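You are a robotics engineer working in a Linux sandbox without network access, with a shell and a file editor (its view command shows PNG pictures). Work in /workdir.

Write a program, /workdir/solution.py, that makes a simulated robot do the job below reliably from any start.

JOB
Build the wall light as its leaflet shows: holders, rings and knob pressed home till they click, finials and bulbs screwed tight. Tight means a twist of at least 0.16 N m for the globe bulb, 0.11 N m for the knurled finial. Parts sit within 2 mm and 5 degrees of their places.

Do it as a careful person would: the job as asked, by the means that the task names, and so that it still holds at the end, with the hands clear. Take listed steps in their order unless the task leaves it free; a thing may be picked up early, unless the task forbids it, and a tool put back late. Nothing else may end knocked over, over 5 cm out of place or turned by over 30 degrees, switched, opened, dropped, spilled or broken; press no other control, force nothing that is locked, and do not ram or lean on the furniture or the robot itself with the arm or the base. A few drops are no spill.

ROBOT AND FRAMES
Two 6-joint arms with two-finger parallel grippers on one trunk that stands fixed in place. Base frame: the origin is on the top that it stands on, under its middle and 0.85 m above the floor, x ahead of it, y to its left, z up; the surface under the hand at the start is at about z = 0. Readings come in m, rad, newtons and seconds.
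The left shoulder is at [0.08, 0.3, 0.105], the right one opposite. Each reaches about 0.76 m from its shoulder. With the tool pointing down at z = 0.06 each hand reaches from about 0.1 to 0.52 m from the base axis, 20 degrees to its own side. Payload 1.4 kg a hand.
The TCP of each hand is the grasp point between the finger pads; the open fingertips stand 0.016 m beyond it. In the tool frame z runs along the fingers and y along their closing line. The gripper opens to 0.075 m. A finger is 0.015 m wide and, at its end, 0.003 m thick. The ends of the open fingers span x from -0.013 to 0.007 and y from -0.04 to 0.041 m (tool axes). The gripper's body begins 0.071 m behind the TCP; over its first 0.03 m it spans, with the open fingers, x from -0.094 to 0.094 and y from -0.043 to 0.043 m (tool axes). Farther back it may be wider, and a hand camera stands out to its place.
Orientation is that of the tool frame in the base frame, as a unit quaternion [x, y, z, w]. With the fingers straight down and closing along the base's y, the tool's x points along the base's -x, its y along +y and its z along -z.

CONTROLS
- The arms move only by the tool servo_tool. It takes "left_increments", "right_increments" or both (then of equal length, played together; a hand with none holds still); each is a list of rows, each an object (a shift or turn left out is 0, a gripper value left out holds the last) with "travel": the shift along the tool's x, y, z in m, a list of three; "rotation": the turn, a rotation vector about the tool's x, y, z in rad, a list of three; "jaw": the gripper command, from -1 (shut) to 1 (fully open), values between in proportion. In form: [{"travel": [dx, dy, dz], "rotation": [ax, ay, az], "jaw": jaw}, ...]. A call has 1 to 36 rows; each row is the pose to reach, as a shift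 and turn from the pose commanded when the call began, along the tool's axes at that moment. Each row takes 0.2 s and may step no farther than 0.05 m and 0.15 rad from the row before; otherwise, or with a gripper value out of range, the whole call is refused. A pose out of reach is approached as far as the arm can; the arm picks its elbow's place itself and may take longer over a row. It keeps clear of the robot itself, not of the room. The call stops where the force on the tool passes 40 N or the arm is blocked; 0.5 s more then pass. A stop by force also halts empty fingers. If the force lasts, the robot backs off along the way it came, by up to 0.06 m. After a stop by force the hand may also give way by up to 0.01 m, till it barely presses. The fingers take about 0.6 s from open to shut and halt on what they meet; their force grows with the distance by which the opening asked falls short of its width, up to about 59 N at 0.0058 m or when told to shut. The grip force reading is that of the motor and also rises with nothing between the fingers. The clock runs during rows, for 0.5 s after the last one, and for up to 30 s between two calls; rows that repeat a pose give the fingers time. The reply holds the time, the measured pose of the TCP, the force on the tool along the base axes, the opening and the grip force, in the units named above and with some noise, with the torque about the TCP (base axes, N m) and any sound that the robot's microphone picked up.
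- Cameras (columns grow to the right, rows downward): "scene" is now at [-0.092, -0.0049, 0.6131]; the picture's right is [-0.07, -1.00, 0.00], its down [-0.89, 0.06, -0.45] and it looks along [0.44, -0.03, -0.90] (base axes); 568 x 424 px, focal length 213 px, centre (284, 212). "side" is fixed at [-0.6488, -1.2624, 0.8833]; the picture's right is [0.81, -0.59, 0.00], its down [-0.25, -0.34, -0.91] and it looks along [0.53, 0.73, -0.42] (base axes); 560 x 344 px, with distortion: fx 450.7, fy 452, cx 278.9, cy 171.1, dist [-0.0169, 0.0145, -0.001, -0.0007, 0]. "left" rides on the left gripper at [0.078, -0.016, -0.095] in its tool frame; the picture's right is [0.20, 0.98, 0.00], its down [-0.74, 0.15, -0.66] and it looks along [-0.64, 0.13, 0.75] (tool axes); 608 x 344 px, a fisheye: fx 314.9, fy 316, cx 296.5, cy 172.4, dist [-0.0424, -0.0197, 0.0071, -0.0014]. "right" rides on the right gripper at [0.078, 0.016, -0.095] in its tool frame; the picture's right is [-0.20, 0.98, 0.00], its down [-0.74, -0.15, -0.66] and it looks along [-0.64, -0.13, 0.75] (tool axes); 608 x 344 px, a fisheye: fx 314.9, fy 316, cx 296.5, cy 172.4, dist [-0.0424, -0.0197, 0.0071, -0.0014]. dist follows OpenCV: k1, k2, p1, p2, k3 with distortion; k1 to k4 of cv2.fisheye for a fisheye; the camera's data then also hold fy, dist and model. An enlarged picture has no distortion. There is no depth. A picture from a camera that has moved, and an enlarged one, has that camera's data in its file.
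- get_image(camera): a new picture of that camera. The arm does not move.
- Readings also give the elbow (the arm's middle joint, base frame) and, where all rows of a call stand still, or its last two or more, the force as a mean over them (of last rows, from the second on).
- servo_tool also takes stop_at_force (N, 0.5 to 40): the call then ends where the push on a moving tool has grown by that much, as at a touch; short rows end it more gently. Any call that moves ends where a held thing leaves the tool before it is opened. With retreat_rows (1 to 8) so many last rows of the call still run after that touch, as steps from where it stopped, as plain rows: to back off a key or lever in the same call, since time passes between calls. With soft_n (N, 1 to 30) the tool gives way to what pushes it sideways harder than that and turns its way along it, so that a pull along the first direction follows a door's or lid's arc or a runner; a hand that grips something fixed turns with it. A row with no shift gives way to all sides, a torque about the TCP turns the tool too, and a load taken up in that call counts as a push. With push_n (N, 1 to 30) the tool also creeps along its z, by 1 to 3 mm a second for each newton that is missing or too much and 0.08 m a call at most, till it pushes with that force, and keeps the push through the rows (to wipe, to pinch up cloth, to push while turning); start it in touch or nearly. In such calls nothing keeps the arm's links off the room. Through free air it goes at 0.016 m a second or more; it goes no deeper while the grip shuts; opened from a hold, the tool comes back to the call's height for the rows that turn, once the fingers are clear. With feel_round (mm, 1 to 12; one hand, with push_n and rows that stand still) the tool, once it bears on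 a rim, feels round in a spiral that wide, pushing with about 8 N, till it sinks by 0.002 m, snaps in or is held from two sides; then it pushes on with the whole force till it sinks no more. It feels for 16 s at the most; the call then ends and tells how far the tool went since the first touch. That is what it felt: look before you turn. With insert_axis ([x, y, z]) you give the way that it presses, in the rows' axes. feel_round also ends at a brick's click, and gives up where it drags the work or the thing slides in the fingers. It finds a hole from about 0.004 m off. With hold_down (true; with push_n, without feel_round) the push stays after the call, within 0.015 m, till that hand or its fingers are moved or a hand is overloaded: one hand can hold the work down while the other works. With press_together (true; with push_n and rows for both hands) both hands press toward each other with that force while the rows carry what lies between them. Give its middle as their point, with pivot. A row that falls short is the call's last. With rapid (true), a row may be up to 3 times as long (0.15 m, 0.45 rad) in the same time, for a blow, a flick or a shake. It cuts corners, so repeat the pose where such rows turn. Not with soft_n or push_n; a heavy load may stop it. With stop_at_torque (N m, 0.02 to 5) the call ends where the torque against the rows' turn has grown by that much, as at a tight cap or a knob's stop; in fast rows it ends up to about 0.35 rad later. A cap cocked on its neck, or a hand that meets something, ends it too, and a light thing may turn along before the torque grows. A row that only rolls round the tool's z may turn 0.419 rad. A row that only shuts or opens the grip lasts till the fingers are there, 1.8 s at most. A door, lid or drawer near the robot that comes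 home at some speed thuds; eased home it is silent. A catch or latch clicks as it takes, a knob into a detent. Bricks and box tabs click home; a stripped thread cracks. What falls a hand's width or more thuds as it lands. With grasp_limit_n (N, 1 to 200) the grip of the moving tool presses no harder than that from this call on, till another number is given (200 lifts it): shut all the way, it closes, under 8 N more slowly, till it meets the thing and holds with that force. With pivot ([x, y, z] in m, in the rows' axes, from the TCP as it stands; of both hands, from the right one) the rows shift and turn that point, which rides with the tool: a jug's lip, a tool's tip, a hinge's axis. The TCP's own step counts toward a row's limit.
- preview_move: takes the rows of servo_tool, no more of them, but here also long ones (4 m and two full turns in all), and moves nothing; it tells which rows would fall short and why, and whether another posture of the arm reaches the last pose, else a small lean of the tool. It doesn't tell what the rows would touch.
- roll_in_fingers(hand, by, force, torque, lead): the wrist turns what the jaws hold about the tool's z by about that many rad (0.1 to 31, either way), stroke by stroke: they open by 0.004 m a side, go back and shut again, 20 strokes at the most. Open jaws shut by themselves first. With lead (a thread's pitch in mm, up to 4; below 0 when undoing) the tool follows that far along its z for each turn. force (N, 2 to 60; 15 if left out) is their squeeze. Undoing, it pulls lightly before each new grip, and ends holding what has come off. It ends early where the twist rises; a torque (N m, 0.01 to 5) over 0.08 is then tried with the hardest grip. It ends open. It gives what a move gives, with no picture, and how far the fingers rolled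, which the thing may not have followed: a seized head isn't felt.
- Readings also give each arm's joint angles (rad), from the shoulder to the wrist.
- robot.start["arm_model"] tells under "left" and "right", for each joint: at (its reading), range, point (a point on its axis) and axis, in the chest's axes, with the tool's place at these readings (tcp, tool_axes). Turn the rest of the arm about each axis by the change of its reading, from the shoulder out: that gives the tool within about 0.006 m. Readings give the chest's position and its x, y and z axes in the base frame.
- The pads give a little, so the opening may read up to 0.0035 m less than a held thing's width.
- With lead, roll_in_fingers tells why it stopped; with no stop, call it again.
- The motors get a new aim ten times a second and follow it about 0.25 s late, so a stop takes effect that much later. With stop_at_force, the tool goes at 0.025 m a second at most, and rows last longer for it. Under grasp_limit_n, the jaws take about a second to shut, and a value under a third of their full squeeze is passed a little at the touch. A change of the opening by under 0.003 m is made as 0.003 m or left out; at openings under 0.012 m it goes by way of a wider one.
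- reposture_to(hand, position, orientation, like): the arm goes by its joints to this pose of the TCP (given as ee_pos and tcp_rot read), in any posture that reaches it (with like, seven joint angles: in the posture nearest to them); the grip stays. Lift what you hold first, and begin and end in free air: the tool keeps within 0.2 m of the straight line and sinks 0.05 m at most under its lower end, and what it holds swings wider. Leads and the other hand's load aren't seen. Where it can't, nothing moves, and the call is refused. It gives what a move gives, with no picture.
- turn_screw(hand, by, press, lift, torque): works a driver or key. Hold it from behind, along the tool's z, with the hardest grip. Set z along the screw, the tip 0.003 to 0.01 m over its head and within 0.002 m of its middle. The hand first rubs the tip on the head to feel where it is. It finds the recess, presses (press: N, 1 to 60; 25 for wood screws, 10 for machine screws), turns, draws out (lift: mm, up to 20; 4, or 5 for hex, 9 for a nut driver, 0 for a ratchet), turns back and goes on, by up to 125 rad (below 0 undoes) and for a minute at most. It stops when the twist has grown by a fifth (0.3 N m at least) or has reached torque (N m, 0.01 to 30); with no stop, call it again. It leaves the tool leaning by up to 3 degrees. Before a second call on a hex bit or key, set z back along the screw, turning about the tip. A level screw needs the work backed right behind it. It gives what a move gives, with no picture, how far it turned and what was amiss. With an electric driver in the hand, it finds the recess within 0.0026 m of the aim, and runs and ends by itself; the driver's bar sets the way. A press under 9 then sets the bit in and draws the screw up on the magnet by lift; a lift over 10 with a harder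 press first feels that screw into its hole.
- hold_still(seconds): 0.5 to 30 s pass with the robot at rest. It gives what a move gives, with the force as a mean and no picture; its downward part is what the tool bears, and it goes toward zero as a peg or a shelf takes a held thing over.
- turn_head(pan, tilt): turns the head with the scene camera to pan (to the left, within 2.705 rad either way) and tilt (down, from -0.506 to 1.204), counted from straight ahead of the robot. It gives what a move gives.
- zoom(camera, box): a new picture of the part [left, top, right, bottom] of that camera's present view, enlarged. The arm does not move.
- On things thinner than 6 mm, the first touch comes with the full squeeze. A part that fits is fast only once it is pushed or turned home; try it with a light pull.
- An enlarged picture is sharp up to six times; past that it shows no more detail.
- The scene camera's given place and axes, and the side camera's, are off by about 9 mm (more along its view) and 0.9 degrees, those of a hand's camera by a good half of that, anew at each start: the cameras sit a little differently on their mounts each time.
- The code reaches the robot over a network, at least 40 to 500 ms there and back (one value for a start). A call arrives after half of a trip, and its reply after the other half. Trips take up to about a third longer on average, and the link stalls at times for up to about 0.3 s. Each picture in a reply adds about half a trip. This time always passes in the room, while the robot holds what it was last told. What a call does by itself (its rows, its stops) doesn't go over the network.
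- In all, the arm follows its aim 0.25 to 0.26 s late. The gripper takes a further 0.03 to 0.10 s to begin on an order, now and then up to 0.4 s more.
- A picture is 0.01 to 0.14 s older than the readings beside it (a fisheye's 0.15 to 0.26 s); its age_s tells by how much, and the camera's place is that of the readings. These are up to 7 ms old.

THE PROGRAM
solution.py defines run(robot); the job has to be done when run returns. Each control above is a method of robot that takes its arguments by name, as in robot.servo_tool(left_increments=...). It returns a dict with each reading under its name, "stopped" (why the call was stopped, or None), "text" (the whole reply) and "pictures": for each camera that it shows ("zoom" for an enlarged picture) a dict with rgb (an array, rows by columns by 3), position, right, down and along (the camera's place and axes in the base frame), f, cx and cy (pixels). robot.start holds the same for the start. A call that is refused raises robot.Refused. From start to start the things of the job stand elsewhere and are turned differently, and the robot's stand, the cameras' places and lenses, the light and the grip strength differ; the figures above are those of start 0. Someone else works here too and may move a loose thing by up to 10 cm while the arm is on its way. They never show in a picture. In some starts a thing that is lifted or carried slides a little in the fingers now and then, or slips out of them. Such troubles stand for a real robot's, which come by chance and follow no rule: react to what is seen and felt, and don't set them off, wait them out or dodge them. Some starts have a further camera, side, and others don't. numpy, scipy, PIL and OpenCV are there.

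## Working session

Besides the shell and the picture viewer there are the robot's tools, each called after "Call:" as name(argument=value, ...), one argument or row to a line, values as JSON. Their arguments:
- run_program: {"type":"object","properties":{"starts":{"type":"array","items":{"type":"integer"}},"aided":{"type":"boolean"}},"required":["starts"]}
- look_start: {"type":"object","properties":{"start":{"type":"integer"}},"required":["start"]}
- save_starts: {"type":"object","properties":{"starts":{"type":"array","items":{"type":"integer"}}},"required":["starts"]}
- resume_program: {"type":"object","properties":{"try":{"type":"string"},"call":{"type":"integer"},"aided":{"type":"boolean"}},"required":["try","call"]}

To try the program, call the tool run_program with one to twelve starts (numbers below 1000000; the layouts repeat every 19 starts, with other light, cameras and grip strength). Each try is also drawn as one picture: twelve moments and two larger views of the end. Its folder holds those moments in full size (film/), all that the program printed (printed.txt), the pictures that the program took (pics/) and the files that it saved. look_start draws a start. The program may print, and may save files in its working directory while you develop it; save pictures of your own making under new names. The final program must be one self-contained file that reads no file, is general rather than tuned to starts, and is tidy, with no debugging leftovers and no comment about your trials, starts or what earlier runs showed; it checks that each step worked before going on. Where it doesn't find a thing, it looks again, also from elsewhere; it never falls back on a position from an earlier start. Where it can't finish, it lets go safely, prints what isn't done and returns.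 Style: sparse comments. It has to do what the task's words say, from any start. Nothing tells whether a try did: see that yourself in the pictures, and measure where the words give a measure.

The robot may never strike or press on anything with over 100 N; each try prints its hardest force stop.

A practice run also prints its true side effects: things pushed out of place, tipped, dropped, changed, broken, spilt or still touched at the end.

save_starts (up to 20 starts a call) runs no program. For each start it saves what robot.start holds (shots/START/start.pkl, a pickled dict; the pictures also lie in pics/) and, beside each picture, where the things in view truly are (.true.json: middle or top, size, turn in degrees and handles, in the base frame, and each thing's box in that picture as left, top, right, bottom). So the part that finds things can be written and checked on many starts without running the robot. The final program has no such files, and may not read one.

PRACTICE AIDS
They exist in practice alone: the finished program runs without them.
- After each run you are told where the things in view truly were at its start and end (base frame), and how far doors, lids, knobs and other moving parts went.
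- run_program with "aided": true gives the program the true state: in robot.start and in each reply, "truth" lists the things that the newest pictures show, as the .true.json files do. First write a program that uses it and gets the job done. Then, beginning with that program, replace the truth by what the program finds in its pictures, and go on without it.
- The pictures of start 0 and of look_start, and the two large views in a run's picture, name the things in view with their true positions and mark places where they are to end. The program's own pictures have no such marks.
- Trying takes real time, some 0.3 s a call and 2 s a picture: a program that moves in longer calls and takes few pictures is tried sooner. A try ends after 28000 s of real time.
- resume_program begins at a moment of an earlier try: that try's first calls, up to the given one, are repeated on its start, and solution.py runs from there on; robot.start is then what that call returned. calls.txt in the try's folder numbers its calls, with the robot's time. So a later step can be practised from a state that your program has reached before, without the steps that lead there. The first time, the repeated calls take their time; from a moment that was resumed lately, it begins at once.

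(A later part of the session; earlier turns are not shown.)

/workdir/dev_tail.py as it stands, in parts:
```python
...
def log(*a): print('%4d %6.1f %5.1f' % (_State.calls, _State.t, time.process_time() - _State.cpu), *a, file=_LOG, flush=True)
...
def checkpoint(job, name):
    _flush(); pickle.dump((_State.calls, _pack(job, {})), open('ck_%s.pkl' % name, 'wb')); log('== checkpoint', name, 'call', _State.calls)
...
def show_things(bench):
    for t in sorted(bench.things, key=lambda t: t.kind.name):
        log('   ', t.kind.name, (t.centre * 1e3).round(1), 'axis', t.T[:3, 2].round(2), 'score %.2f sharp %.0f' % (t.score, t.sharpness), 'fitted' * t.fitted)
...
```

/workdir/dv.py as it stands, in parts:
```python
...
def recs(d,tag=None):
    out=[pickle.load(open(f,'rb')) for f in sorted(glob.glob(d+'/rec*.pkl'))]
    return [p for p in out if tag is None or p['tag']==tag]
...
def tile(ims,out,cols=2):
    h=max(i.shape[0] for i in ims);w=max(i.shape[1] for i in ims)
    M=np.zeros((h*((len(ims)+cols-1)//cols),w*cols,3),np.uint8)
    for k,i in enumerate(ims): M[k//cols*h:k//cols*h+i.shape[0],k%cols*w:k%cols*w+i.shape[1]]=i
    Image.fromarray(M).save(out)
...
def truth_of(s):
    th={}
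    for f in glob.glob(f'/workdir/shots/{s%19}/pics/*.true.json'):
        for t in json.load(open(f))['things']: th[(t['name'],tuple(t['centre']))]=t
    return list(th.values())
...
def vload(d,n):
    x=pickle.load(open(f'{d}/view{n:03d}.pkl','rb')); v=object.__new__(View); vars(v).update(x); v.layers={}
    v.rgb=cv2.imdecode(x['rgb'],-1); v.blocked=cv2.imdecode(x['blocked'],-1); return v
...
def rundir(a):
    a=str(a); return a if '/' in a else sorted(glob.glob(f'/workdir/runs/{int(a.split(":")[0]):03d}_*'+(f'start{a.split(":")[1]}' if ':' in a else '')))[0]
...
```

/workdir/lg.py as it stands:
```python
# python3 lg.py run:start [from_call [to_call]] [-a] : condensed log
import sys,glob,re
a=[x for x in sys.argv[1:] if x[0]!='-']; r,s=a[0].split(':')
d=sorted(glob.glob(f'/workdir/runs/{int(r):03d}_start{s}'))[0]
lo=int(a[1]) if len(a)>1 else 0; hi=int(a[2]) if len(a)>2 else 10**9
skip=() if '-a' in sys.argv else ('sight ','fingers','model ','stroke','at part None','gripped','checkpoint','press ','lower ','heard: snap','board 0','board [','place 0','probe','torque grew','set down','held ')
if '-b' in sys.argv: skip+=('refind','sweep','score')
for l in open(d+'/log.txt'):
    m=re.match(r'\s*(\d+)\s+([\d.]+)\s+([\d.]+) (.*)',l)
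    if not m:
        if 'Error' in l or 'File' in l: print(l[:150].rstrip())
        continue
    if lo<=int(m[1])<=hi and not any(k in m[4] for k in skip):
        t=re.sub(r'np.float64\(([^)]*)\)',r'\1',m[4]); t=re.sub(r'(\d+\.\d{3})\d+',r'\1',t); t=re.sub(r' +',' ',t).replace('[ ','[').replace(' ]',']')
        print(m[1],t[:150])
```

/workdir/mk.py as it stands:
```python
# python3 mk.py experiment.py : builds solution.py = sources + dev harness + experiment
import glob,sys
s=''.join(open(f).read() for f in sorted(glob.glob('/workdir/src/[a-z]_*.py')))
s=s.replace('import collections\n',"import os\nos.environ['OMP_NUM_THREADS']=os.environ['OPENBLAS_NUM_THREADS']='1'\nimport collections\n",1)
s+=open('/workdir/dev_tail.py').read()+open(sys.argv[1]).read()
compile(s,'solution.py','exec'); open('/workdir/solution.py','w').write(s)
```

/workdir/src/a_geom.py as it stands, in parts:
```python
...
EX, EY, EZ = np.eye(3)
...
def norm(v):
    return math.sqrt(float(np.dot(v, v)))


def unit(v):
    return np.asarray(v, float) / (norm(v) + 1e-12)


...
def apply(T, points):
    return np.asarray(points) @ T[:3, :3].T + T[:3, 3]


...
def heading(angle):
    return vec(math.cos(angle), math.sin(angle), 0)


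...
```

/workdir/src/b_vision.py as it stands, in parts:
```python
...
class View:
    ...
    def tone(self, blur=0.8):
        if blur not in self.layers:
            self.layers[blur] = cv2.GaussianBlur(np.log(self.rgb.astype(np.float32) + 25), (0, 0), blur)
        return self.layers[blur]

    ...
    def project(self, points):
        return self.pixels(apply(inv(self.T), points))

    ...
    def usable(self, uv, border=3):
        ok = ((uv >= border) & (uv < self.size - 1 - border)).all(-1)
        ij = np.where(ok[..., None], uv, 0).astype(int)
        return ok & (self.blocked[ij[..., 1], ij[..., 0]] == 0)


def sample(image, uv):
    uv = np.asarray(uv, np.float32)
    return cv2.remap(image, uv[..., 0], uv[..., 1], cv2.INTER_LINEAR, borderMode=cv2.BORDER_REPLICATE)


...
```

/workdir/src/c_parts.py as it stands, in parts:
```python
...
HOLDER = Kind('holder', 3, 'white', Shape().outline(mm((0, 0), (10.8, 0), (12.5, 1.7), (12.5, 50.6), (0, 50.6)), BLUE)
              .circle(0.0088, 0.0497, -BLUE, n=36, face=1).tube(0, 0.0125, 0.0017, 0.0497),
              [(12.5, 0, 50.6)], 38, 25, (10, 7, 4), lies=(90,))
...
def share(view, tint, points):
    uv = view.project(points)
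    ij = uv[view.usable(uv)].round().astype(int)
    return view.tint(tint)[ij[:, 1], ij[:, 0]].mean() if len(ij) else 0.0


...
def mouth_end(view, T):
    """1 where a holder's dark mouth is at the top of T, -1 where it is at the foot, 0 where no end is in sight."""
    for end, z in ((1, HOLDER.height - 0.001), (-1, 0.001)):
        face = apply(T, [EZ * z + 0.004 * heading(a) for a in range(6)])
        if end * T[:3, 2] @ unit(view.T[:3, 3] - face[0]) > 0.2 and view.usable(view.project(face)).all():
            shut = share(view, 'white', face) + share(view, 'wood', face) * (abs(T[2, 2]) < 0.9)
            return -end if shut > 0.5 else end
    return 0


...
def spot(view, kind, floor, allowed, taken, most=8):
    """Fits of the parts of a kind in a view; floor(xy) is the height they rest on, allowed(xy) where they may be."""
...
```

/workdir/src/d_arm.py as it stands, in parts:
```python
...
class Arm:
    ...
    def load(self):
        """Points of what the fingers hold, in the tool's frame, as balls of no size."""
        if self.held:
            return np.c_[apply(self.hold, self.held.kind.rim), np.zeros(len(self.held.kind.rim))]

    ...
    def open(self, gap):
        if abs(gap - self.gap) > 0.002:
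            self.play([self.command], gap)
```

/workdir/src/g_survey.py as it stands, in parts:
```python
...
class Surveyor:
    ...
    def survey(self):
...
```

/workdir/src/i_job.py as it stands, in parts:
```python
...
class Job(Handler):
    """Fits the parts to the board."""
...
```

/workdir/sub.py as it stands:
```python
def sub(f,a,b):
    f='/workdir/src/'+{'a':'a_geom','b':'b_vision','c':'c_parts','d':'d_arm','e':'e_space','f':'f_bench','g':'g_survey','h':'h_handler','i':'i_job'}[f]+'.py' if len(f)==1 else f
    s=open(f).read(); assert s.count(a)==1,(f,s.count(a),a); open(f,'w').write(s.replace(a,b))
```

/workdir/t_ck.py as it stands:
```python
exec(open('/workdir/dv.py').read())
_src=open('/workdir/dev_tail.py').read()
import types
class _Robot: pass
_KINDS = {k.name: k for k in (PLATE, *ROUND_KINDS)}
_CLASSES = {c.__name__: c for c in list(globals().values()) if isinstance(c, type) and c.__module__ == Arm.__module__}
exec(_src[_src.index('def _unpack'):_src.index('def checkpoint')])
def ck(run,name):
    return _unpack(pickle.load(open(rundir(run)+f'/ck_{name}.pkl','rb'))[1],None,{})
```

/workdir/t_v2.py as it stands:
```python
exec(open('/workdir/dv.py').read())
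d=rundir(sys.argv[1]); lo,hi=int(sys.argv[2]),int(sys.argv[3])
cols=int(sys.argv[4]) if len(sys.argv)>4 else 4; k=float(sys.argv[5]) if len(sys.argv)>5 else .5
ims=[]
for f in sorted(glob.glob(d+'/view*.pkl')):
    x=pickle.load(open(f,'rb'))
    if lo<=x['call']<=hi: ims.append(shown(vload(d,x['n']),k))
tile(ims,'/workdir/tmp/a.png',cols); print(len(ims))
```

View /workdir/tmp/a.png

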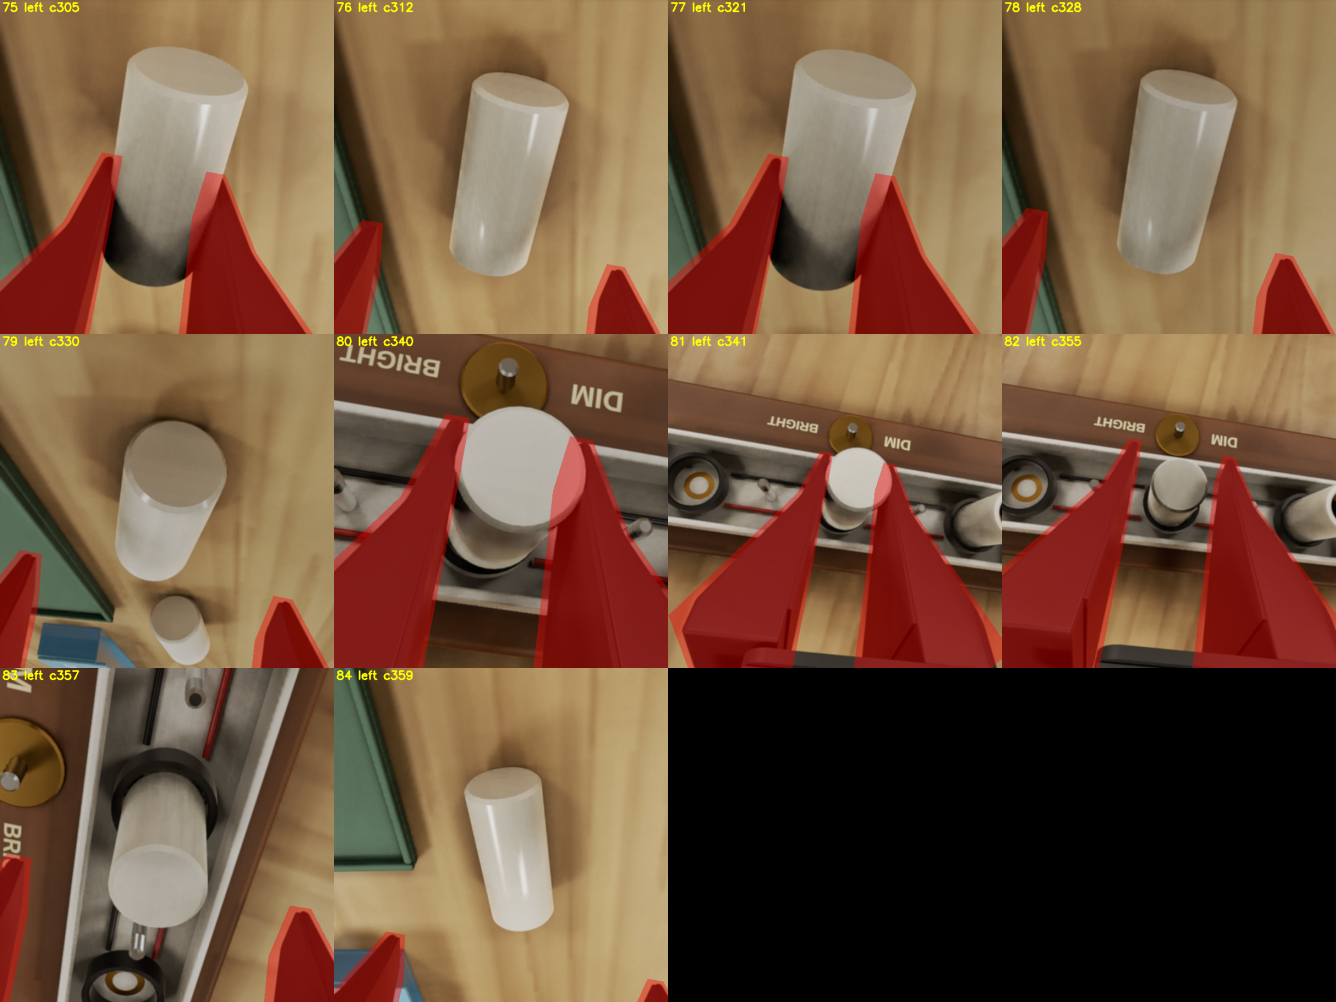

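```bash
cd /workdir && cat > t_mouth.py <<'E'
exec(open('/workdir/t_ck.py').read())
import re
out=[]
for s in range(19,29):
    d=rundir(f'31:{s}'); job=ck(f'31:{s}','survey')
    calls=[int(l.split()[0]) for l in open(d+'/log.txt') if ' refind holder' in l]
    if s in (20,21,25): calls=calls[:14]+calls[-3:]
    for f in sorted(glob.glob(d+'/view*.pkl')):
        x=pickle.load(open(f,'rb'))
        if x['call'] in calls or (x['call']<85 and x['n']>=30 and x['cam']!='scene' and x['f']<1e9 and x['call']>62):
            v=vload(d,x['n'])
            for fit in spot(v,HOLDER,job.bench.floor,job.bench.open_ground,[],3):
                if fit.score>.4: out.append((s,x['n'],fit.T,fit.score,fit.sure))
pickle.dump(out,open('tmp/mouth.pkl','wb')); print(len(out))
E
time python3 t_mouth.py
```

```text
258
real	0m36.926s
user	0m36.586s
sys	0m0.460s
```

```bash
cd /workdir && sed -n 110,364p src/b_vision.py
```

```text
        p = p[p[:, 2] > 0.01]
        if len(p):
            cv2.fillConvexPoly(self.blocked, cv2.convexHull(self.pixels(p).clip(-9000, 9000).astype(np.int32)), 1)

    def usable(self, uv, border=3):
        ok = ((uv >= border) & (uv < self.size - 1 - border)).all(-1)
        ij = np.where(ok[..., None], uv, 0).astype(int)
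        return ok & (self.blocked[ij[..., 1], ij[..., 0]] == 0)


def sample(image, uv):
    uv = np.asarray(uv, np.float32)
    return cv2.remap(image, uv[..., 0], uv[..., 1], cv2.INTER_LINEAR, borderMode=cv2.BORDER_REPLICATE)


class Shape:
    """Edges to look for and the solids that may hide them. An edge's cue is the colour mix that rises inwards."""

    def __init__(self):
        self.fixed, self.turned, self.solids = [], [], []

    def edge(self, points, tangents, inward, cue, front=0.0, back=0.0):
        """It is seen where the normal front faces the eye or the normal back does, but not both."""
        self.fixed.append((points, *(np.broadcast_to(v, points.shape) for v in (tangents, inward, cue, front, back))))
        return self

    def line(self, a, b, inward, cue, step=0.002, front=0.0, back=0.0):
        a, b = vec(*a), vec(*b)
        n = max(2, int(norm(b - a) / step))
        return self.edge(a + np.outer((np.arange(n) + 0.5) / n, b - a), unit(b - a), inward, cue, front, back)

    def oblong(self, half_x, half_y, z, cue, y=0.0, trim=0.002, between=None):
        """With between, it is a silhouette: the crease of two faces whose normals rise by these angles."""
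        for out, along, a, b, step in ((EY, EX, half_y, half_x, 0.003), (EX, EY, half_x, half_y, 0.0015)):
            for s in (-1, 1):
                middle, half = vec(0, y, z) + s * a * out, (b - trim) * along
                faces = [s * out * math.cos(e) + EZ * math.sin(e) for e in between or ()]
                self.line(middle - half, middle + half, -unit(sum(faces)) if faces else -s * out, cue, step, *faces)
        return self

    def circle(self, r, z, cue, at=(0, 0), n=48, side=0, face=0, faces=None):
        """With side it counts only on the near (1) or far half, with face only when seen from above (1) or below."""
        a = np.linspace(0, 2 * math.pi, n, endpoint=False)
        out = np.c_[np.cos(a), np.sin(a), 0 * a]
        normals = [nr * out + nz * EZ for nr, nz in faces or [(side, face)]]
        return self.edge(vec(*at, z) + r * out, np.c_[-out[:, 1], out[:, 0], 0 * a], -sum(normals) if faces else -out,
                         cue, *normals)

    def outline(self, profile, cue, at=(0, 0), step=0.0014):
        """The silhouette of a round body with the given (radius, height) profile, from the bottom up."""
        profile = np.array(profile, float)
        normals = [unit((dz, -dr)) for dr, dz in np.diff(profile, axis=0)]
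        for (r, z), a, b in zip(profile[1:-1], normals, normals[1:]):
            if a[0] * b[1] - a[1] * b[0] > 0:
                self.circle(r, z, cue, at, max(12, int(2 * math.pi * r / step)), faces=(a, b))
        self.turned.append((profile, cue, vec(*at, 0), step))
        return self

    def block(self, low, high):
        self.solids.append(('block', vec(*low), vec(*high)))
        return self

    def tube(self, inner, outer, low, high, at=(0, 0)):
        self.solids.append(('tube', vec(*at), inner, outer, low, high))
        return self

    def ball(self, r, z, at=(0, 0)):
        self.solids.append(('ball', vec(*at, z), r))
        return self

    def add(self, other, x=0.0, y=0.0, z=0.0, edges=True):
        d = vec(x, y, z)
        if edges:
            self.fixed += [(g[0] + d,) + g[1:] for g in other.fixed]
            self.turned += [(profile + (0, z), c, at + (x, y, 0), step) for profile, c, at, step in other.turned]
        for s in other.solids:
            self.solids.append((s[0], s[1] + d, s[2] + d) if s[0] == 'block' else (s[0], s[1] + d, s[2])
                               if s[0] == 'ball' else (s[0], s[1] + d[:2], s[2], s[3], s[4] + z, s[5] + z))
        return self

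    def hides(self, points, eye):
        rays = eye - points
        length = np.linalg.norm(rays, axis=1)
        rays = rays / length[:, None] + 1e-9
        hidden = np.zeros(len(points), bool)
        slack = 0.0003

        def slab(low, high, axis):
            a, b = (low + slack - points[:, axis]) / rays[:, axis], (high - slack - points[:, axis]) / rays[:, axis]
            return np.minimum(a, b), np.maximum(a, b)

        def within(centre, r):
            o, d = points[:, :len(centre)] - centre, rays[:, :len(centre)]
            a, b = (d * d).sum(1), (o * d).sum(1)
            disc = b * b - a * ((o * o).sum(1) - r * r)
            root = np.sqrt(np.maximum(disc, 0))
            return np.where(disc > 0, (-b - root) / a, 9), np.where(disc > 0, (-b + root) / a, -9)

        for s in self.solids:
            if s[0] == 'block':
                spans = [slab(s[1][k], s[2][k], k) for k in range(3)]
            elif s[0] == 'ball':
                spans = [within(s[1], s[2] - slack)]
            else:
                spans = [slab(s[4], s[5], 2), within(s[1], s[3] - slack)]
            first = np.max([a for a, _ in spans] + [0 * length], 0)
            last = np.min([b for _, b in spans] + [length], 0)
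            hit = last > first
            if s[0] == 'tube' and s[2] > 0:
                a, b = within(s[1], s[2] + slack)
                hit &= (first < a) | (last > b)
            hidden |= hit
        return hidden

    def edges(self, eye):
        """Points, tangents, inward directions and cues of the edges seen from eye."""
        groups = list(self.fixed)
        for profile, cue, at, step in self.turned:
            e = eye - at
            far, bearing = math.hypot(e[0], e[1]) + 1e-9, math.atan2(e[1], e[0])
            for (r0, z0), (r1, z1) in zip(profile[:-1], profile[1:]):
                span = math.hypot(r1 - r0, z1 - z0)
                nr, nz = (z1 - z0) / span, (r0 - r1) / span
                c = (nr * r0 - nz * (e[2] - z0)) / (nr * far + 1e-12)
                if abs(c) >= 0.995:
                    continue
                n = max(1, round(span / step))
                s = (np.arange(n)[:, None] + 0.5) / n
                for a in (bearing + math.acos(c), bearing - math.acos(c)):
                    out = heading(a)
                    groups.append((at + out * (r0 + s * (r1 - r0)) + EZ * (z0 + s * (z1 - z0)),
                                   np.tile(unit(out * (r1 - r0) + EZ * (z1 - z0)), (n, 1)),
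                                   np.tile(-out * nr - EZ * nz, (n, 1)), np.tile(cue, (n, 1)), *np.zeros((2, n, 3))))
        points, tangents, inward, cues, front, back = (np.concatenate(g) for g in zip(*groups))
        seen = np.flatnonzero((((eye - points) * front).sum(1) >= 0) != (((eye - points) * back).sum(1) > 0))
        seen = seen[~self.hides(points[seen], eye)]
        return points[seen], tangents[seen], inward[seen], cues[seen]


class Trace:
    """The visible edges of a shape in a picture; C is the shape's pose in the camera's frame."""

    def __init__(self, view, shape, C, cover=None, clip=True):
        eye = inv(C)[:3, 3]
        points, tangents, inward, cues = shape.edges(eye)
        inside = apply(C, points)
        uv = view.pixels(inside)
        keep = inside[:, 2] > 0.02
        if clip:
            keep &= view.usable(uv)
        for other, D in cover or ():
            keep &= ~other.hides(apply(inv(D), inside), inv(D)[:3, 3])
        t = view.pixels(apply(C, points + 1e-4 * tangents)) - uv
        normal = np.c_[-t[:, 1], t[:, 0]] / (np.linalg.norm(t, axis=1)[:, None] + 1e-12)
        normal *= np.where(((view.pixels(apply(C, points + 1e-4 * inward)) - uv) * normal).sum(1) < 0, -1, 1)[:, None]
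        self.view, self.total = view, len(points)
        self.points, self.uv, self.normal, self.cues = points[keep], uv[keep], normal[keep], cues[keep]

    def search(self, reach):
        """Offsets along the normals to the likeliest edges, and their contrast."""
        steps = np.arange(-math.ceil(reach) - 2, math.ceil(reach) + 3, 1.0)
        along = np.c_[self.normal[:, 1], -self.normal[:, 0]]
        grid = self.uv[:, None] + steps[None, :, None] * self.normal[:, None]
        tone = self.view.tone()
        rows = sum(sample(tone, grid + k * along[:, None]) for k in (-1.2, 0, 1.2)) / 3
        rise = rows[:, 2:] - rows[:, :-2]
        free = ~self.cues.any(1)
        g = np.where(free[:, None], 0.6 * np.linalg.norm(rise, axis=2), np.einsum('nsc,nc->ns', rise, self.cues))
        g = g * self.view.usable(grid[:, 1:-1], 0)
        peak = (g[:, 1:-1] >= g[:, :-2]) & (g[:, 1:-1] > g[:, 2:])
        score = np.sqrt(np.clip(g[:, 1:-1], 0, 0.4)) * peak * np.exp(-0.5 * (steps[2:-2] / reach) ** 2)
        k, i = score.argmax(1), np.arange(len(g))
        a, b, c = g[i, k], g[i, k + 1], g[i, k + 2]
        offset = steps[k + 2] + np.clip(0.5 * (a - c) / np.minimum(a - 2 * b + c, -1e-6), -1, 1)
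        return offset, np.where(score[i, k] > 0, b, 0)

    def slopes(self, C):
        """How the edges move along their normals as the shape shifts and turns in its own frame."""
        p = apply(C, self.points)
        n = self.view.f / p[:, 2:] * np.c_[self.normal, -(self.normal * p[:, :2]).sum(1) / p[:, 2]] @ C[:3, :3]
        return np.c_[n, np.cross(self.points, n)]


def seek(view, shape, C, spread, cover=None, tries=3000, best=4):
    """The likeliest poses near C; spread's columns are the twists by which C may be off."""
    trace = Trace(view, shape, C, cover, clip=False)
    if len(trace.points) < 8:
        return []
    rng = np.random.default_rng(len(trace.points))
    pick = rng.permutation(len(trace.points))[:260]
    points, cues = trace.points[pick].astype(np.float32), trace.cues[pick]
    ways = np.round(np.arctan2(trace.normal[pick, 1], trace.normal[pick, 0]) / (math.pi / 8)).astype(int) % 16
    kinds, kind = np.unique(cues, axis=0, return_inverse=True)
    moves = np.sqrt(np.median(((trace.slopes(C) @ spread) ** 2).sum(1)))

    def score(twists, slack):
        R = (C[:3, :3] @ Rotation.from_rotvec(twists[:, 3:]).as_matrix()).astype(np.float32)
        uv = view.pixels(points @ R.transpose(0, 2, 1) + apply(C, twists[:, :3]).astype(np.float32)[:, None])
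        seen = view.usable(uv)
        ij = (np.where(seen[..., None], uv + 1, 0) / 2).astype(int)
        maps = np.array([view.response(c, slack) for c in kinds])
        hits = maps[kind.ravel(), ways, ij[..., 1], ij[..., 0]] / 255
        return np.where(seen, hits, 0.25).mean(1)

    z = rng.normal(size=(tries, spread.shape[1]))
    z[0] = 0
    scale = 1.0
    for count in (40, 20, 10, best):
        slack = min((2, 4, 8), key=lambda s: abs(s - 0.3 * moves * scale))
        value = score(z @ spread.T, slack) - 0.003 * (z * z).sum(1)
        kept = []
        for i in np.argsort(-value)[:600]:
            if not kept or ((z[kept] - z[i]) ** 2).sum(1).min() > 0.1:
                kept.append(i)
                if len(kept) == count:
                    break
        leaders = z[kept]
        scale *= 0.42
        z = np.r_[leaders, np.repeat(leaders, tries // (2 * len(kept)), 0)]
        z[len(kept):] += scale * rng.normal(size=z[len(kept):].shape)
    return [C @ twist(spread @ v) for v in leaders]


class Fit:
    """A shape's pose C in the camera's frame, drawn to the picture's edges but held near a guess."""

    def __init__(self, view, shape, C, guess, spread, cover=None, reaches=(7, 5, 3, 2, 2)):
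        self.view, self.C, self.quality, self.count, self.info = view, C, 0.0, 0, np.zeros((6, 6))
        stiffness = np.linalg.inv(spread @ spread.T + 1e-13 * np.eye(6))
        grain = max(1.0, 0.00025 * view.f / norm(C[:3, 3]))
        for reach in np.multiply(reaches, grain):
            trace = Trace(view, shape, self.C, cover)
            if len(trace.points) < 12:
                self.quality = 0.0
                return
            offset, contrast = trace.search(reach)
            J, away, step = trace.slopes(self.C), untwist(inv(guess) @ self.C), np.zeros(6)
            sure = np.clip((contrast - 0.03) / 0.1, 0, 1) * 2 / reach
            for _ in range(4):
                weight = sure / (1 + ((offset - J @ step) / (0.3 * reach)) ** 2) ** 2
                self.info = J.T @ (J * weight[:, None])
                step = np.linalg.solve(self.info + stiffness, J.T @ (weight * offset) - stiffness @ away)
            self.C = self.C @ twist(step)
            good = (abs(offset - J @ step) < 1.2 * grain) & (contrast > 0.05)
            self.quality, self.count = good.sum() / max(len(good), 0.35 * trace.total), int(good.sum())
        self.T = view.T @ self.C


def find(view, shape, T, spread, cover=None, tries=3000, best=4):
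    """The best fit of a shape thought to be at T, or None."""
    C, spread = inv(view.T) @ T, view.doubt(T, spread)
    starts = seek(view, shape, C, spread, cover, tries, best) if tries else []
    fits = [Fit(view, shape, D, C, spread, cover) for D in starts + [C]]
    fit = max(fits, key=lambda f: f.quality)
    return fit if fit.quality > 0 else None
```

```bash
cd /workdir && cat > t_mouth2.py <<'E'
exec(open('/workdir/dv.py').read())
data=pickle.load(open('tmp/mouth.pkl','rb'))
rows=[]
last=None
for s,n,T,score,sure in data:
    if last!=(s,n): v=vload(rundir(f'31:{s}'),n); last=(s,n)
    for end,z in ((1,HOLDER.height-.0005),(-1,.0005)):
        c=apply(T,EZ*z); cosv=end*T[:3,2]@unit(v.T[:3,3]-c)
        if cosv>.15:
            g=np.linspace(-.016,.016,56); P=apply(T,np.stack(np.meshgrid(g,g,[z]),-1)[:,:,0])
            uv=v.project(P); 
            if not v.usable(v.project(apply(T,[EZ*z+.007*heading(a) for a in range(6)]))).all(): continue
            im=sample(v.rgb,uv)
            lum=lambda r:sample(v.tone(),v.project(apply(T,[EZ*z+r*heading(a) for a in np.arange(24)*math.pi/12]))[None])[0].mean(1)
            inner=np.median(np.r_[lum(.003),lum(.006)]); rim=np.median(lum(.0102))
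            rows.append((inner-rim,cosv,im,s,n,end,score,inner))
rows.sort(key=lambda r:r[0])
ims=[]
for d,cosv,im,s,n,end,score,inner in rows:
    im=np.r_[im,np.zeros((22,56,3),np.uint8)]
    cv2.putText(im,'%.2f %d'%(d,end),(0,65),0,.33,(255,255,0),1); cv2.putText(im,'%.1f %.1f'%(cosv,score),(0,76),0,.33,(0,255,255),1); ims.append(im)
tile(ims,'tmp/a.png',22); print(len(ims))
E
python3 t_mouth2.py
```

```text
195
```

View /workdir/tmp/a.png

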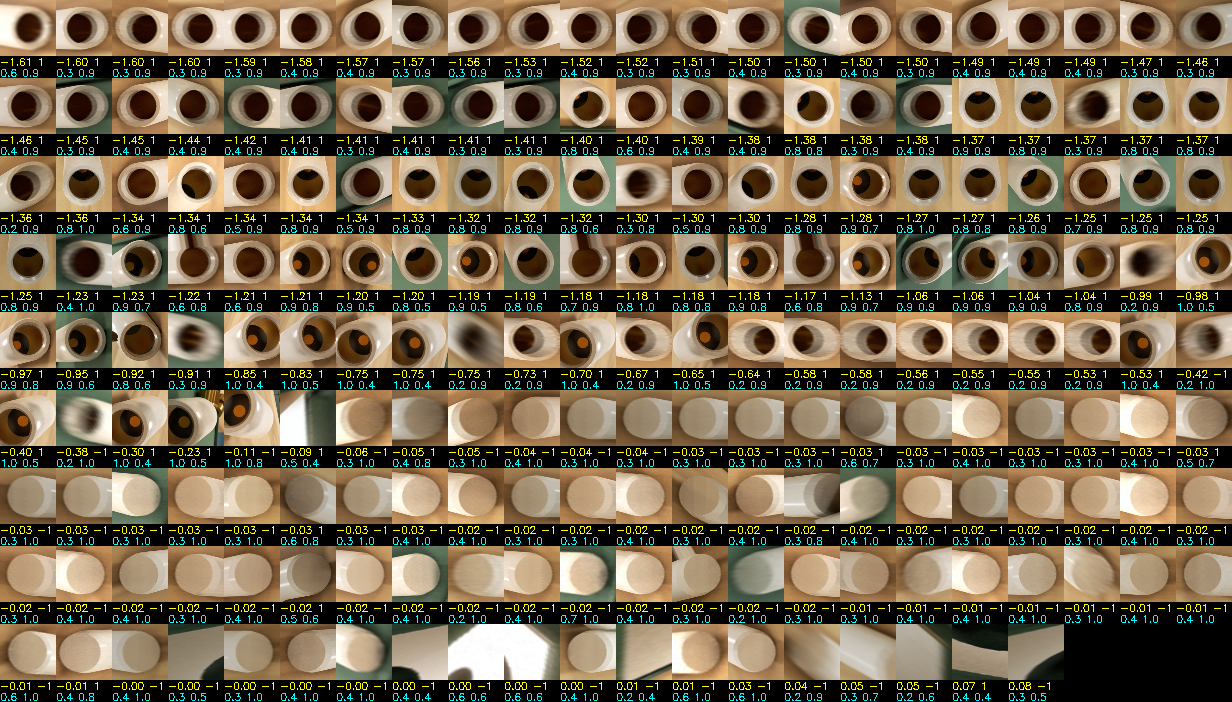

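```bash
cd /workdir && cat > tmp/e.py <<'E'
exec(open('sub.py').read())
sub('c','''        face = apply(T, [EZ * z + 0.004 * heading(a) for a in range(6)])
        if end * T[:3, 2] @ unit(view.T[:3, 3] - face[0]) > 0.2 and view.usable(view.project(face)).all():
            shut = share(view, 'white', face) + share(view, 'wood', face) * (abs(T[2, 2]) < 0.9)
            return -end if shut > 0.5 else end
''','''        face = view.project(apply(T, [EZ * z + r * heading(a) for r in (0.003, 0.006, 0.0095) for a in range(19)]))
        sight = view.T[:3, 3] - apply(T, EZ * z)
        facing = end * T[:3, 2] @ unit(sight)
        if facing > 0.24 and facing * view.f / norm(sight) > 450 and view.usable(face).mean() > 0.7:
            tones = sample(view.tone(), face[view.usable(face)][None])[0].mean(1)
            return end if np.subtract(*np.percentile(tones, (85, 15))) > 0.3 else -end
''')
E
python3 tmp/e.py; cat > t_mouth3.py <<'E'
exec(open('/workdir/dv.py').read())
data=pickle.load(open('tmp/mouth.pkl','rb'))
last=None; rows=[]
for s,n,T,score,sure in data:
    if last!=(s,n): v=vload(rundir(f'31:{s}'),n); last=(s,n)
    for end, z in ((1, HOLDER.height - 0.001), (-1, 0.001)):
        face = v.project(apply(T, [EZ * z + r * heading(a) for r in (0.003, 0.006, 0.0095) for a in range(19)]))
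        sight = v.T[:3, 3] - apply(T, EZ * z)
        facing = end * T[:3, 2] @ unit(sight)
        if facing > 0.24 and facing * v.f / norm(sight) > 450 and v.usable(face).mean() > 0.7 and score>.55:
            tones = sample(v.tone(), face[v.usable(face)][None])[0].mean(1)
            rows.append(round(float(np.subtract(*np.percentile(tones, (85, 15)))),2))
print(sorted(rows))
E
python3 t_mouth3.py; cat t_guard2.py | head -50; grep -h "robot's body\|other arm" runs/031*/log.txt | cut -c1-330 | head -8; grep -c "would meet" runs/031*/log.txt
```

```text
[0.03, 0.04, 0.04, 0.04, 0.04, 0.05, 0.05, 0.05, 0.05, 0.05, 0.05, 0.05, 0.06, 0.06, 0.06, 0.06, 0.06, 0.06, 0.06, 0.06, 0.06, 0.06, 0.06, 0.07, 0.07, 0.07, 0.07, 0.07, 0.07, 0.07, 0.07, 0.07, 0.07, 0.07, 0.07, 0.07, 0.07, 0.07, 0.07, 0.08, 0.08, 0.08, 0.08, 0.09, 0.09, 0.09, 0.09, 0.09, 0.09, 0.09, 0.1, 0.1, 0.1, 0.1, 0.11, 0.11, 0.11, 0.12, 0.13, 0.13, 0.14, 0.15, 0.15, 0.16, 0.17, 0.19, 0.49, 0.96, 0.98, 1.09, 1.18, 1.19, 1.21, 1.23, 1.24, 1.27, 1.29, 1.3, 1.31, 1.32, 1.34, 1.35, 1.36, 1.36, 1.36, 1.37, 1.38, 1.38, 1.38, 1.41, 1.41, 1.42, 1.43, 1.44, 1.45, 1.45, 1.46, 1.46, 1.46, 1.47, 1.48, 1.48, 1.48, 1.48, 1.49, 1.49, 1.5, 1.51, 1.51, 1.53, 1.53, 1.54, 1.54, 1.55, 1.55, 1.56, 1.56, 1.56, 1.57, 1.57, 1.57, 1.58, 1.59, 1.59, 1.59, 1.61, 1.61, 1.62, 1.62, 1.62, 1.63, 1.63, 1.64, 1.64, 1.64, 1.64, 1.65, 1.65, 1.65, 1.67, 1.68, 1.69, 1.7, 1.71, 1.72, 1.73, 1.74, 1.78, 1.79, 1.81, 1.82, 1.84, 1.88, 1.9]
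__name__='x'
exec(open('t_guard.py').read())
from scipy.optimize import minimize
B=[parts(b) for _,a,b in rows]; A=[parts(a) for _,a,b in rows]
foot=shift(*ch.base[:2])
def gap(P,x):
    b,sh,el=P
    hx,b0,b1,h,rd,hd,ru,rp,ox=x
    out=[]
    for s in ([slab(foot,(-hx+ox,-w,0),(hx+ox,w,z)) for z,w in zip(np.linspace(.02,h,4),np.linspace(b0,b1,4))],[drum(foot,rd,0,hd)],[rod(0*EZ,vec(*st['pictures']['scene']['position']),rp),drum(np.eye(4),.06,0,.03)],[rod(sh,el,ru)]):
        S=Space(s); S.FAR=1; S.low-=1; S.high+=1
        out.append(S.gap(b if len(out)<3 else b[:-3]))
    return np.array(out)
def loss(x):
    gb=np.array([gap(P,x).min() for P in B])*1e3; ga=np.array([gap(P,x).min() for P in A])*1e3
    return np.mean(np.minimum(np.maximum(gb,0),15)**2*6+np.minimum(np.maximum(-ga,0),25)**2)
x0=np.array([.045,.11,.05,.08,.05,.145,.025,.03,0])
r=minimize(loss,x0,method='Nelder-Mead',options=dict(maxfev=350,initial_simplex=np.r_[[x0],x0+np.eye(9)*.008]))
x=r.x; print(x,r.fun)
G=np.array([gap(P,x) for P in B])*1e3
for j in range(4):
    m=G.argmin(1)==j; print(j,m.sum(),np.percentile(G[m,j],[0,10,50,90,100]) if m.any() else '')
for i in np.argsort(-G.min(1))[:8]:
    q=rows[i][2]; T=ch.fk(q); print(rows[i][0],G[i].round(0),q.round(2),T[:3,3].round(3),T[:3,2].round(2),T[:3,0].round(2))
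 143  313.6  73.7    * servo_tool None ["right hand out of reach, approached as far as the arm can: row 1 (row 1: the arm would meet the robot's body; short by 0.006 m and 0.017 rad)"]
 152  334.3  81.6    * servo_tool None ["right hand out of reach, approached as far as the arm can: row 1 (row 1: the arm would meet the robot's body; short by 0.005 m and 0.0 rad)"]
 155  345.6  88.8    * servo_tool None ['right hand out of reach, approached as far as the arm can: row 5 (row 5: the arm would meet the other arm; short by 0.004 m and 0.07 rad)']
 185  396.8  97.3    * servo_tool None ["right hand out of reach, approached as far as the arm can: row 23 (row 23: the arm would meet the robot's body; short by 0.008 m and 0.017 rad)"]
 243  516.8 106.5    * servo_tool None ["right hand out of reach, approached as far as the arm can: row 22 (row 22: the arm would meet the robot's body; short by 0.012 m and 0.017 rad)"]
 252  530.3 108.5    * servo_tool None ["right hand out of reach, approached as far as the arm can: row 3 (row 3: the arm would meet the robot's body; short by 0.004 m and 0.0 rad)"]
 257  545.7 116.1    * servo_tool None ["right hand out of reach, approached as far as the arm can: row 8 (row 8: the arm would meet the robot's body; short by 0.004 m and 0.017 rad)"]
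 261  556.2 122.9    * servo_tool None ["right hand out of reach, approached as far as the arm can: row 2 (row 2: the arm would meet the robot's body; short by 0.003 m and 0.017 rad)"]
runs/031_start19/log.txt:21
runs/031_start20/log.txt:0
runs/031_start21/log.txt:0
runs/031_start22/log.txt:0
runs/031_start23/log.txt:0
runs/031_start24/log.txt:11
runs/031_start25/log.txt:0
runs/031_start26/log.txt:0
runs/031_start27/log.txt:0
runs/031_start28/log.txt:0
```

```bash
cd /workdir && cat > t_near.py <<'E'
exec(open('/workdir/dv.py').read())
for s in range(19):
    out=[]
    for t in truth_of(s):
        c=np.array(t['centre']); 
        d=min(math.hypot(c[0]-.08,abs(c[1])-.3),9)
        if (d<.19 or c[0]<.17 or c[0]>.43) and any(k in t['name'] for k in('holder','bulb','ring','shade','rosette')): out.append('%s(%d,%d)d%d'%(t['name'][:12],c[0]*1e3,c[1]*1e3,d*1e3))
    print(s,' '.join(sorted(set(out))))
E
python3 t_near.py
```

```text
0 amber shade(238,-224)d175 amber shade(238,-312)d158 amber shade(238,-400)d186 lamp holder(158,361)d99 lamp holder(235,318)d156 lamp holder(90,153)d147 rosette(236,198)d186
1 lamp holder(136,461)d170 lamp holder(60,608)d308
2 amber shade(235,-210)d179 amber shade(235,-298)d155 lamp holder(133,402)d114 lamp holder(144,504)d213 lamp holder(228,416)d188
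3 lamp holder(105,454)d156 lamp holder(118,500)d203
4 lamp holder(114,481)d184 lamp holder(180,448)d178 lamp holder(95,599)d299
5 amber shade(238,-200)d186 lamp holder(128,390)d102 lamp holder(149,496)d207 lamp holder(88,527)d227
6 lamp holder(139,641)d346 lamp holder(155,712)d418 lamp holder(96,481)d181
7 lamp holder(118,468)d172 lamp holder(125,602)d305
8 lamp holder(59,606)d306 lamp holder(88,456)d156
9 amber shade(238,-200)d186 globe bulb(452,115)d415 lamp holder(143,552)d259 lamp holder(82,476)d176
10 globe bulb(440,107)d408 lamp holder(124,533)d237 lamp holder(148,458)d172
11 amber shade(238,-200)d186 lamp holder(106,531)d232 lamp holder(77,599)d299
12 lamp holder(73,531)d231
13 amber shade(238,-200)d186 lamp holder(137,550)d256 lamp holder(96,455)d155
14 lamp holder(138,474)d183 lamp holder(147,547)d255 lamp holder(150,392)d115
15 amber shade(245,-244)d174 amber shade(249,-332)d172 lamp holder(113,482)d184 lamp holder(178,205)d136 lamp holder(235,308)d155 rosette(241,380)d179
16 globe bulb(434,-35)d442 lamp holder(103,478)d179 lamp holder(135,550)d255 lamp holder(85,642)d342
17 amber shade(238,-212)d180 amber shade(238,-300)d157 globe bulb(437,-221)d365 lamp holder(138,283)d60 lamp holder(78,516)d216 lamp holder(82,436)d136
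18 lamp holder(166,593)d305 lamp holder(69,669)d369 lamp holder(99,530)d230
```

```bash
cd /workdir; cat t_guard.py | head -40; ls shots/17/pics; python3 - <<'E'
exec(open('/workdir/dv.py').read())
for s in (17,0):
  for t in truth_of(s):
    if 'holder' in t['name']: print(s,t)
E
cat t_map.py | head -30; ls runs
```

```text
exec(open('dv.py').read())
import re
d=pickle.load(open('/workdir/runs/017_start0/guard.pkl','rb'))
st=pickle.load(open('shots/0/start.pkl','rb')); ch=Chain(st['arm_model']['left'],vec(*st['chest position'])); print(ch.base)
def parts(q,opening=.075):
    sh,el,wr,c,T=ch.frames(q); tips=FINGER+(0,opening/2,0); tips=np.c_[np.r_[tips,tips*(1,-1,1)],np.zeros(2*len(tips))]
    balls=np.r_[HAND,tips]; balls[:,:3]=apply(T,balls[:,:3])
    fore=[np.r_[wr+s*(el-wr),.04] for s in (0,.3,.6)]
    return np.r_[balls,fore],sh,el
def gaps(q):
    b,sh,el=parts(q); out=[]
    for s in ([drum(shift(*ch.base[:2]),.05,0,.145)],[slab(shift(*ch.base[:2]),(-.04,-.1,0),(.04,.1,.02))],[rod(0*EZ,vec(*st['pictures']['scene']['position']),.06)],[rod(sh,el,.04)]):
        S=Space(s); S.FAR=1; S.low-=1; S.high+=1
        out.append(S.gap(b if len(out)<3 else b[:-3]))
    return np.array(out)
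rows=[];free=[]
for tag,path,t in d:
    m=re.search(r'\(row (\d+): the arm would meet the robot',t)
    if m:
        k=int(m.group(1))-1
        if k>7: rows.append((tag,path[k-1],path[k]))
        free+=list(path[max(0,k-8):k])
    elif 'every' in t and tag!='wrist': free+=list(path[-8:])
if __name__=='__main__':
  G=np.array([gaps(b) for _,a,b in rows])*1e3
  print(len(rows)); 
  for j in range(4):
    m=G.argmin(1)==j; print(j,m.sum(),np.percentile(G[m,j],[0,10,50,90,100]) if m.any() else '')
  for i in np.argsort(-G.min(1))[:25]:
    q=rows[i][2]; T=ch.fk(q); print(rows[i][0],G[i].round(0),q.round(2),T[:3,3].round(3),T[:3,2].round(2),T[:3,0].round(2))
000_left.json
000_left.png
000_left.true.json
000_right.json
000_right.png
000_right.true.json
000_scene.json
000_scene.png
000_scene.true.json
000_side.json
000_side.png
000_side.true.json
17 {'name': 'lamp holder', 'centre': [0.082, 0.436, 0.012], 'size': [0.025, 0.025, 0.051], 'yaw': 152.0, 'tilt': 90, 'foot_top_z': [-0.005, 0.03]}
17 {'name': 'lamp holder', 'centre': [0.138, 0.283, 0.012], 'size': [0.025, 0.025, 0.051], 'yaw': -18.0, 'tilt': 90, 'foot_top_z': [-0.005, 0.029]}
17 {'name': 'lamp holder', 'centre': [0.078, 0.516, 0.013], 'size': [0.025, 0.025, 0.051], 'yaw': 8.0, 'tilt': 90, 'foot_top_z': [0.0, 0.025]}
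0 {'name': 'lamp holder', 'centre': [0.09, 0.153, 0.013], 'size': [0.025, 0.025, 0.051], 'yaw': 66.0, 'tilt': 90, 'foot_top_z': [0.0, 0.025]}
0 {'name': 'lamp holder', 'centre': [0.158, 0.361, 0.013], 'size': [0.025, 0.025, 0.051], 'yaw': 125.0, 'tilt': 90, 'foot_top_z': [0.0, 0.025]}
0 {'name': 'lamp holder', 'centre': [0.235, 0.318, 0.031], 'size': [0.025, 0.025, 0.051], 'yaw': -90.0, 'tilt': 0, 'foot_top_z': [0.005, 0.056], 'box': [364, -151, 471, -73]}
exec(open('dv.py').read())
d=rundir(sys.argv[1]); vs=[v for v in vall(d) if v.n>=int(sys.argv[2]) and (len(sys.argv)<4 or v.n<=int(sys.argv[3]))]
xs=np.arange(.6,-.1,-.001); ys=np.arange(.85,-.5,-.001)
P=np.stack(np.meshgrid(xs,ys,[float(os.environ.get('Z',0))],indexing='ij'),-1)[:,:,0]
M=np.zeros(P.shape,np.uint8); best=np.zeros(P.shape[:2])
for v in vs:
    uv=v.project(P); ok=v.usable(uv); inside=((uv>=0)&(uv<v.size-1)).all(-1)&(apply(inv(v.T),P)[...,2]>.05)
    s=v.f/np.linalg.norm(P-v.T[:3,3],axis=-1)*np.where(ok,1,.01)*inside
    im=sample(v.rgb,uv); m=s>best; M[m]=im[m]; best[m]=s[m]
for x in np.arange(-.1,.61,.1): i=int(round((.6-x)*1000)); M[min(i,699),::4]=(0,255,255); cv2.putText(M,'%.1f'%x,(0,i),0,.5,(0,255,255))
for y in np.arange(-.5,.81,.1): j=int(round((.85-y)*1000)); M[::4,min(j,1349)]=(0,255,255); cv2.putText(M,'%.1f'%y,(j,12),0,.5,(0,255,255))
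Image.fromarray(M).save('tmp/a.png')
002_start0
003_start0
004_start0
005_start0
006_start0
006_start19
006_start2
007_start0
008_start0
008_start12
008_start15
008_start17
008_start2
008_start5
008_start9
009_start9
010_start0
010_start1
010_start13
010_start9
011_start11
012_start11
013_start11
014_start0
014_start11
015_start11
016_start11
017_start0
018_start11
019_start11
020_start11
021_start11
022_start11
023_start11
024_start11
025_start11
026_start11
027_start11
028_start11
029_start11
030_start11
031_start19
031_start20
031_start21
031_start22
031_start23
031_start24
031_start25
031_start26
031_start27
031_start28
```

```bash
cd /workdir && python3 - <<'E'
exec(open('/workdir/dv.py').read())
ims=[]
for s,box in ((17,None),):
    im=np.array(Image.open(f'shots/{s}/pics/000_scene.png').convert('RGB'))
    ims.append(cv2.resize(im[130:400,40:310],None,fx=3,fy=3,interpolation=cv2.INTER_CUBIC))
R=recs('runs/008_start17')
print([(i,r['tag']) for i,r in enumerate(R)][:24], R[0].keys())
tile(ims,'tmp/a.png',1)
E
```

```text
[(0, 'surveyA'), (1, 'surveyA'), (2, 'surveyA'), (3, 'surveyA'), (4, 'surveyB'), (5, 'surveyB'), (6, 'surveyB'), (7, 'surveyB'), (8, 'surveyB'), (9, 'surveyB'), (10, 'fingers'), (11, 'fingers'), (12, 'fingers'), (13, 'fingers'), (14, 'fingers'), (15, 'fingers'), (16, 'board'), (17, 'board'), (18, 'board'), (19, 'board'), (20, 'board'), (21, 'board'), (22, 'board'), (23, 'board')] dict_keys(['position', 'right', 'down', 'along', 'f', 'cx', 'cy', 'age_s', 'rgb', 'cam', 'tag', 'box', 'truth', 'q', 'read', 'cmd', 'opening', 'r'])
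```

View /workdir/tmp/a.png

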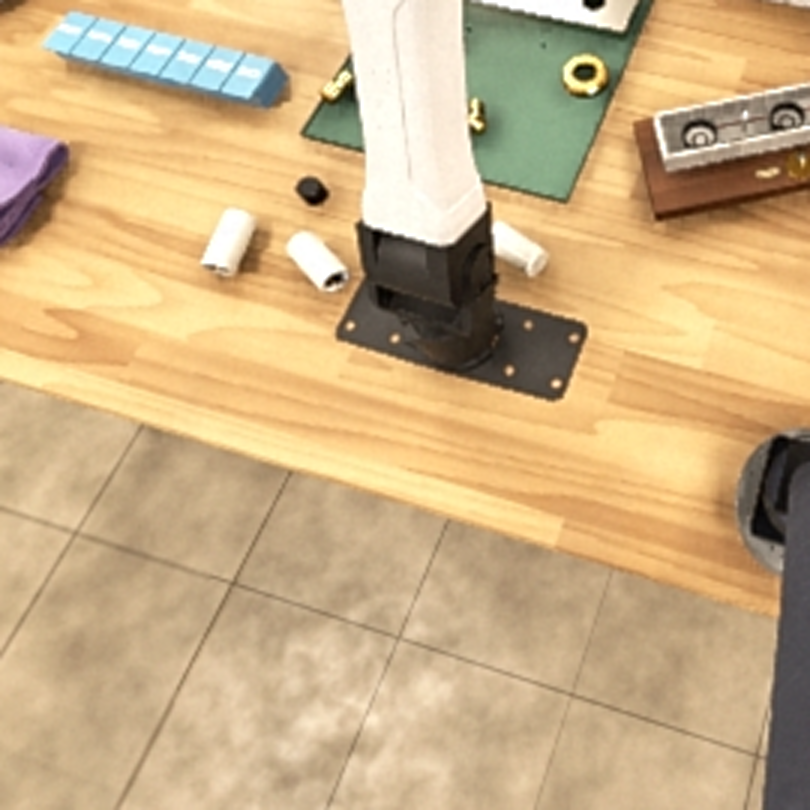

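```bash
cd /workdir && cat > ex/sv.py <<'E'
def develop(robot):
    job = Job(robot)
    job.survey(); show_things(job.bench); checkpoint(job, 'survey')
E
python3 mk.py ex/sv.py; grep -A22 "model left" runs/031_start28/log.txt | cut -c1-120 | tail -21;  python3 lg.py 31:28 790 800 -a | cut -c1-150; python3 t_v2.py 31:28 794 812 4 .55
```

```text
  78  164.6  43.1     bulb [ 388.4 -186.5   54.4] axis [-0.02  0.    1.  ] score 0.88 sharp 1443 
  78  164.6  43.1     bulb [ 388.7 -102.5   54.5] axis [-0.02  0.    1.  ] score 0.93 sharp 1477 
  78  164.6  43.1     finial [355.1 590.5  14.4] axis [ 0.99 -0.09  0.09] score 0.38 sharp 1958 
  78  164.6  43.1     finial [335.5 591.2  12.5] axis [-0.98 -0.16  0.08] score 0.60 sharp 1541 
  78  164.6  43.1     finial [347.9 449.8  27.9] axis [-0. -0.  1.] score 0.82 sharp 1884 
  78  164.6  43.1     holder [ 77.9 482.2  15.3] axis [ 0.45 -0.89 -0.05] score 0.98 sharp 2090 
  78  164.6  43.1     holder [138.1 557.7  14.4] axis [-0.38  0.93  0.01] score 1.00 sharp 2051 
  78  164.6  43.1     holder [214.5 503.7  19.2] axis [-0.2  -0.98 -0.02] score 1.00 sharp 1858 
  78  164.6  43.1     knob [415.7 170.8  11.7] axis [-0.19  0.98  0.04] score 0.63 sharp 1665 
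  78  164.6  43.1     knob [168.8 418.    7.3] axis [-0.  0.  1.] score 1.00 sharp 1628 
  78  164.6  43.1     plate [401.6 495.3  15.4] axis [-0. -0.  1.] score 1.00 sharp 1573 
  78  164.6  43.1     ring [295.    5.3  12.8] axis [ 0. -0.  1.] score 0.88 sharp 1722 
  78  164.6  43.1     ring [ 310. -178.   13.] axis [ 0. -0.  1.] score 0.76 sharp 1532 
  78  164.6  43.1     ring [ 323.2 -120.1   13.1] axis [ 0. -0.  1.] score 0.77 sharp 1547 
  78  164.6  43.1     rosette [291.2 485.4   9.8] axis [-0. -0.  1.] score 0.89 sharp 1890 
  78  164.6  43.1     rosette [300.6 566.6  10.1] axis [-0.  0.  1.] score 0.98 sharp 1914 
  78  164.6  43.1     rosette [299.4 410.4  10.2] axis [0. 0. 1.] score 1.00 sharp 1933 
  78  164.6  43.1     shade [231.4 -18.2  11.5] axis [-0. -0.  1.] score 1.00 sharp 1796 
  78  164.6  43.1     shade [ 231.5 -106.5   10.8] axis [-0. -0.  1.] score 0.64 sharp 1650 
  78  164.6  43.1     shade [ 230.7 -194.4   11.2] axis [-0. -0.  1.] score 0.90 sharp 1600 
  78  164.6  43.1 == checkpoint survey call 78
790 stroke 1086 True stopped in row 3 (left hand): the torque grew by t [-1.38 -0.86 -0.84] [0.37 -0.26 0.11] 0.046
794 board 0.57 359 [0.1 -0.29 1.41 -3.44 -4.57 -0.46]
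794 place 0.75 93 [-0.24 0.11 0.11 -2.03 -2.1 -0.]
794 DONE bulb (0.0, 0.013) 0.000
794 == checkpoint bulb1 call 794
794 no plan bulb [array([445. , 133.29, 23.46])]
796 refind bulb [0.85, 0.91] [0.11 -0.13 -0.1] [-0.8 -0.43 0.41] True
796 no plan bulb [array([445.11, 133.15, 23.36])]
798 refind bulb [0.92, 0.92] [0.11 -0.35 0.24] [-0.8 -0.43 0.42] True
13
```

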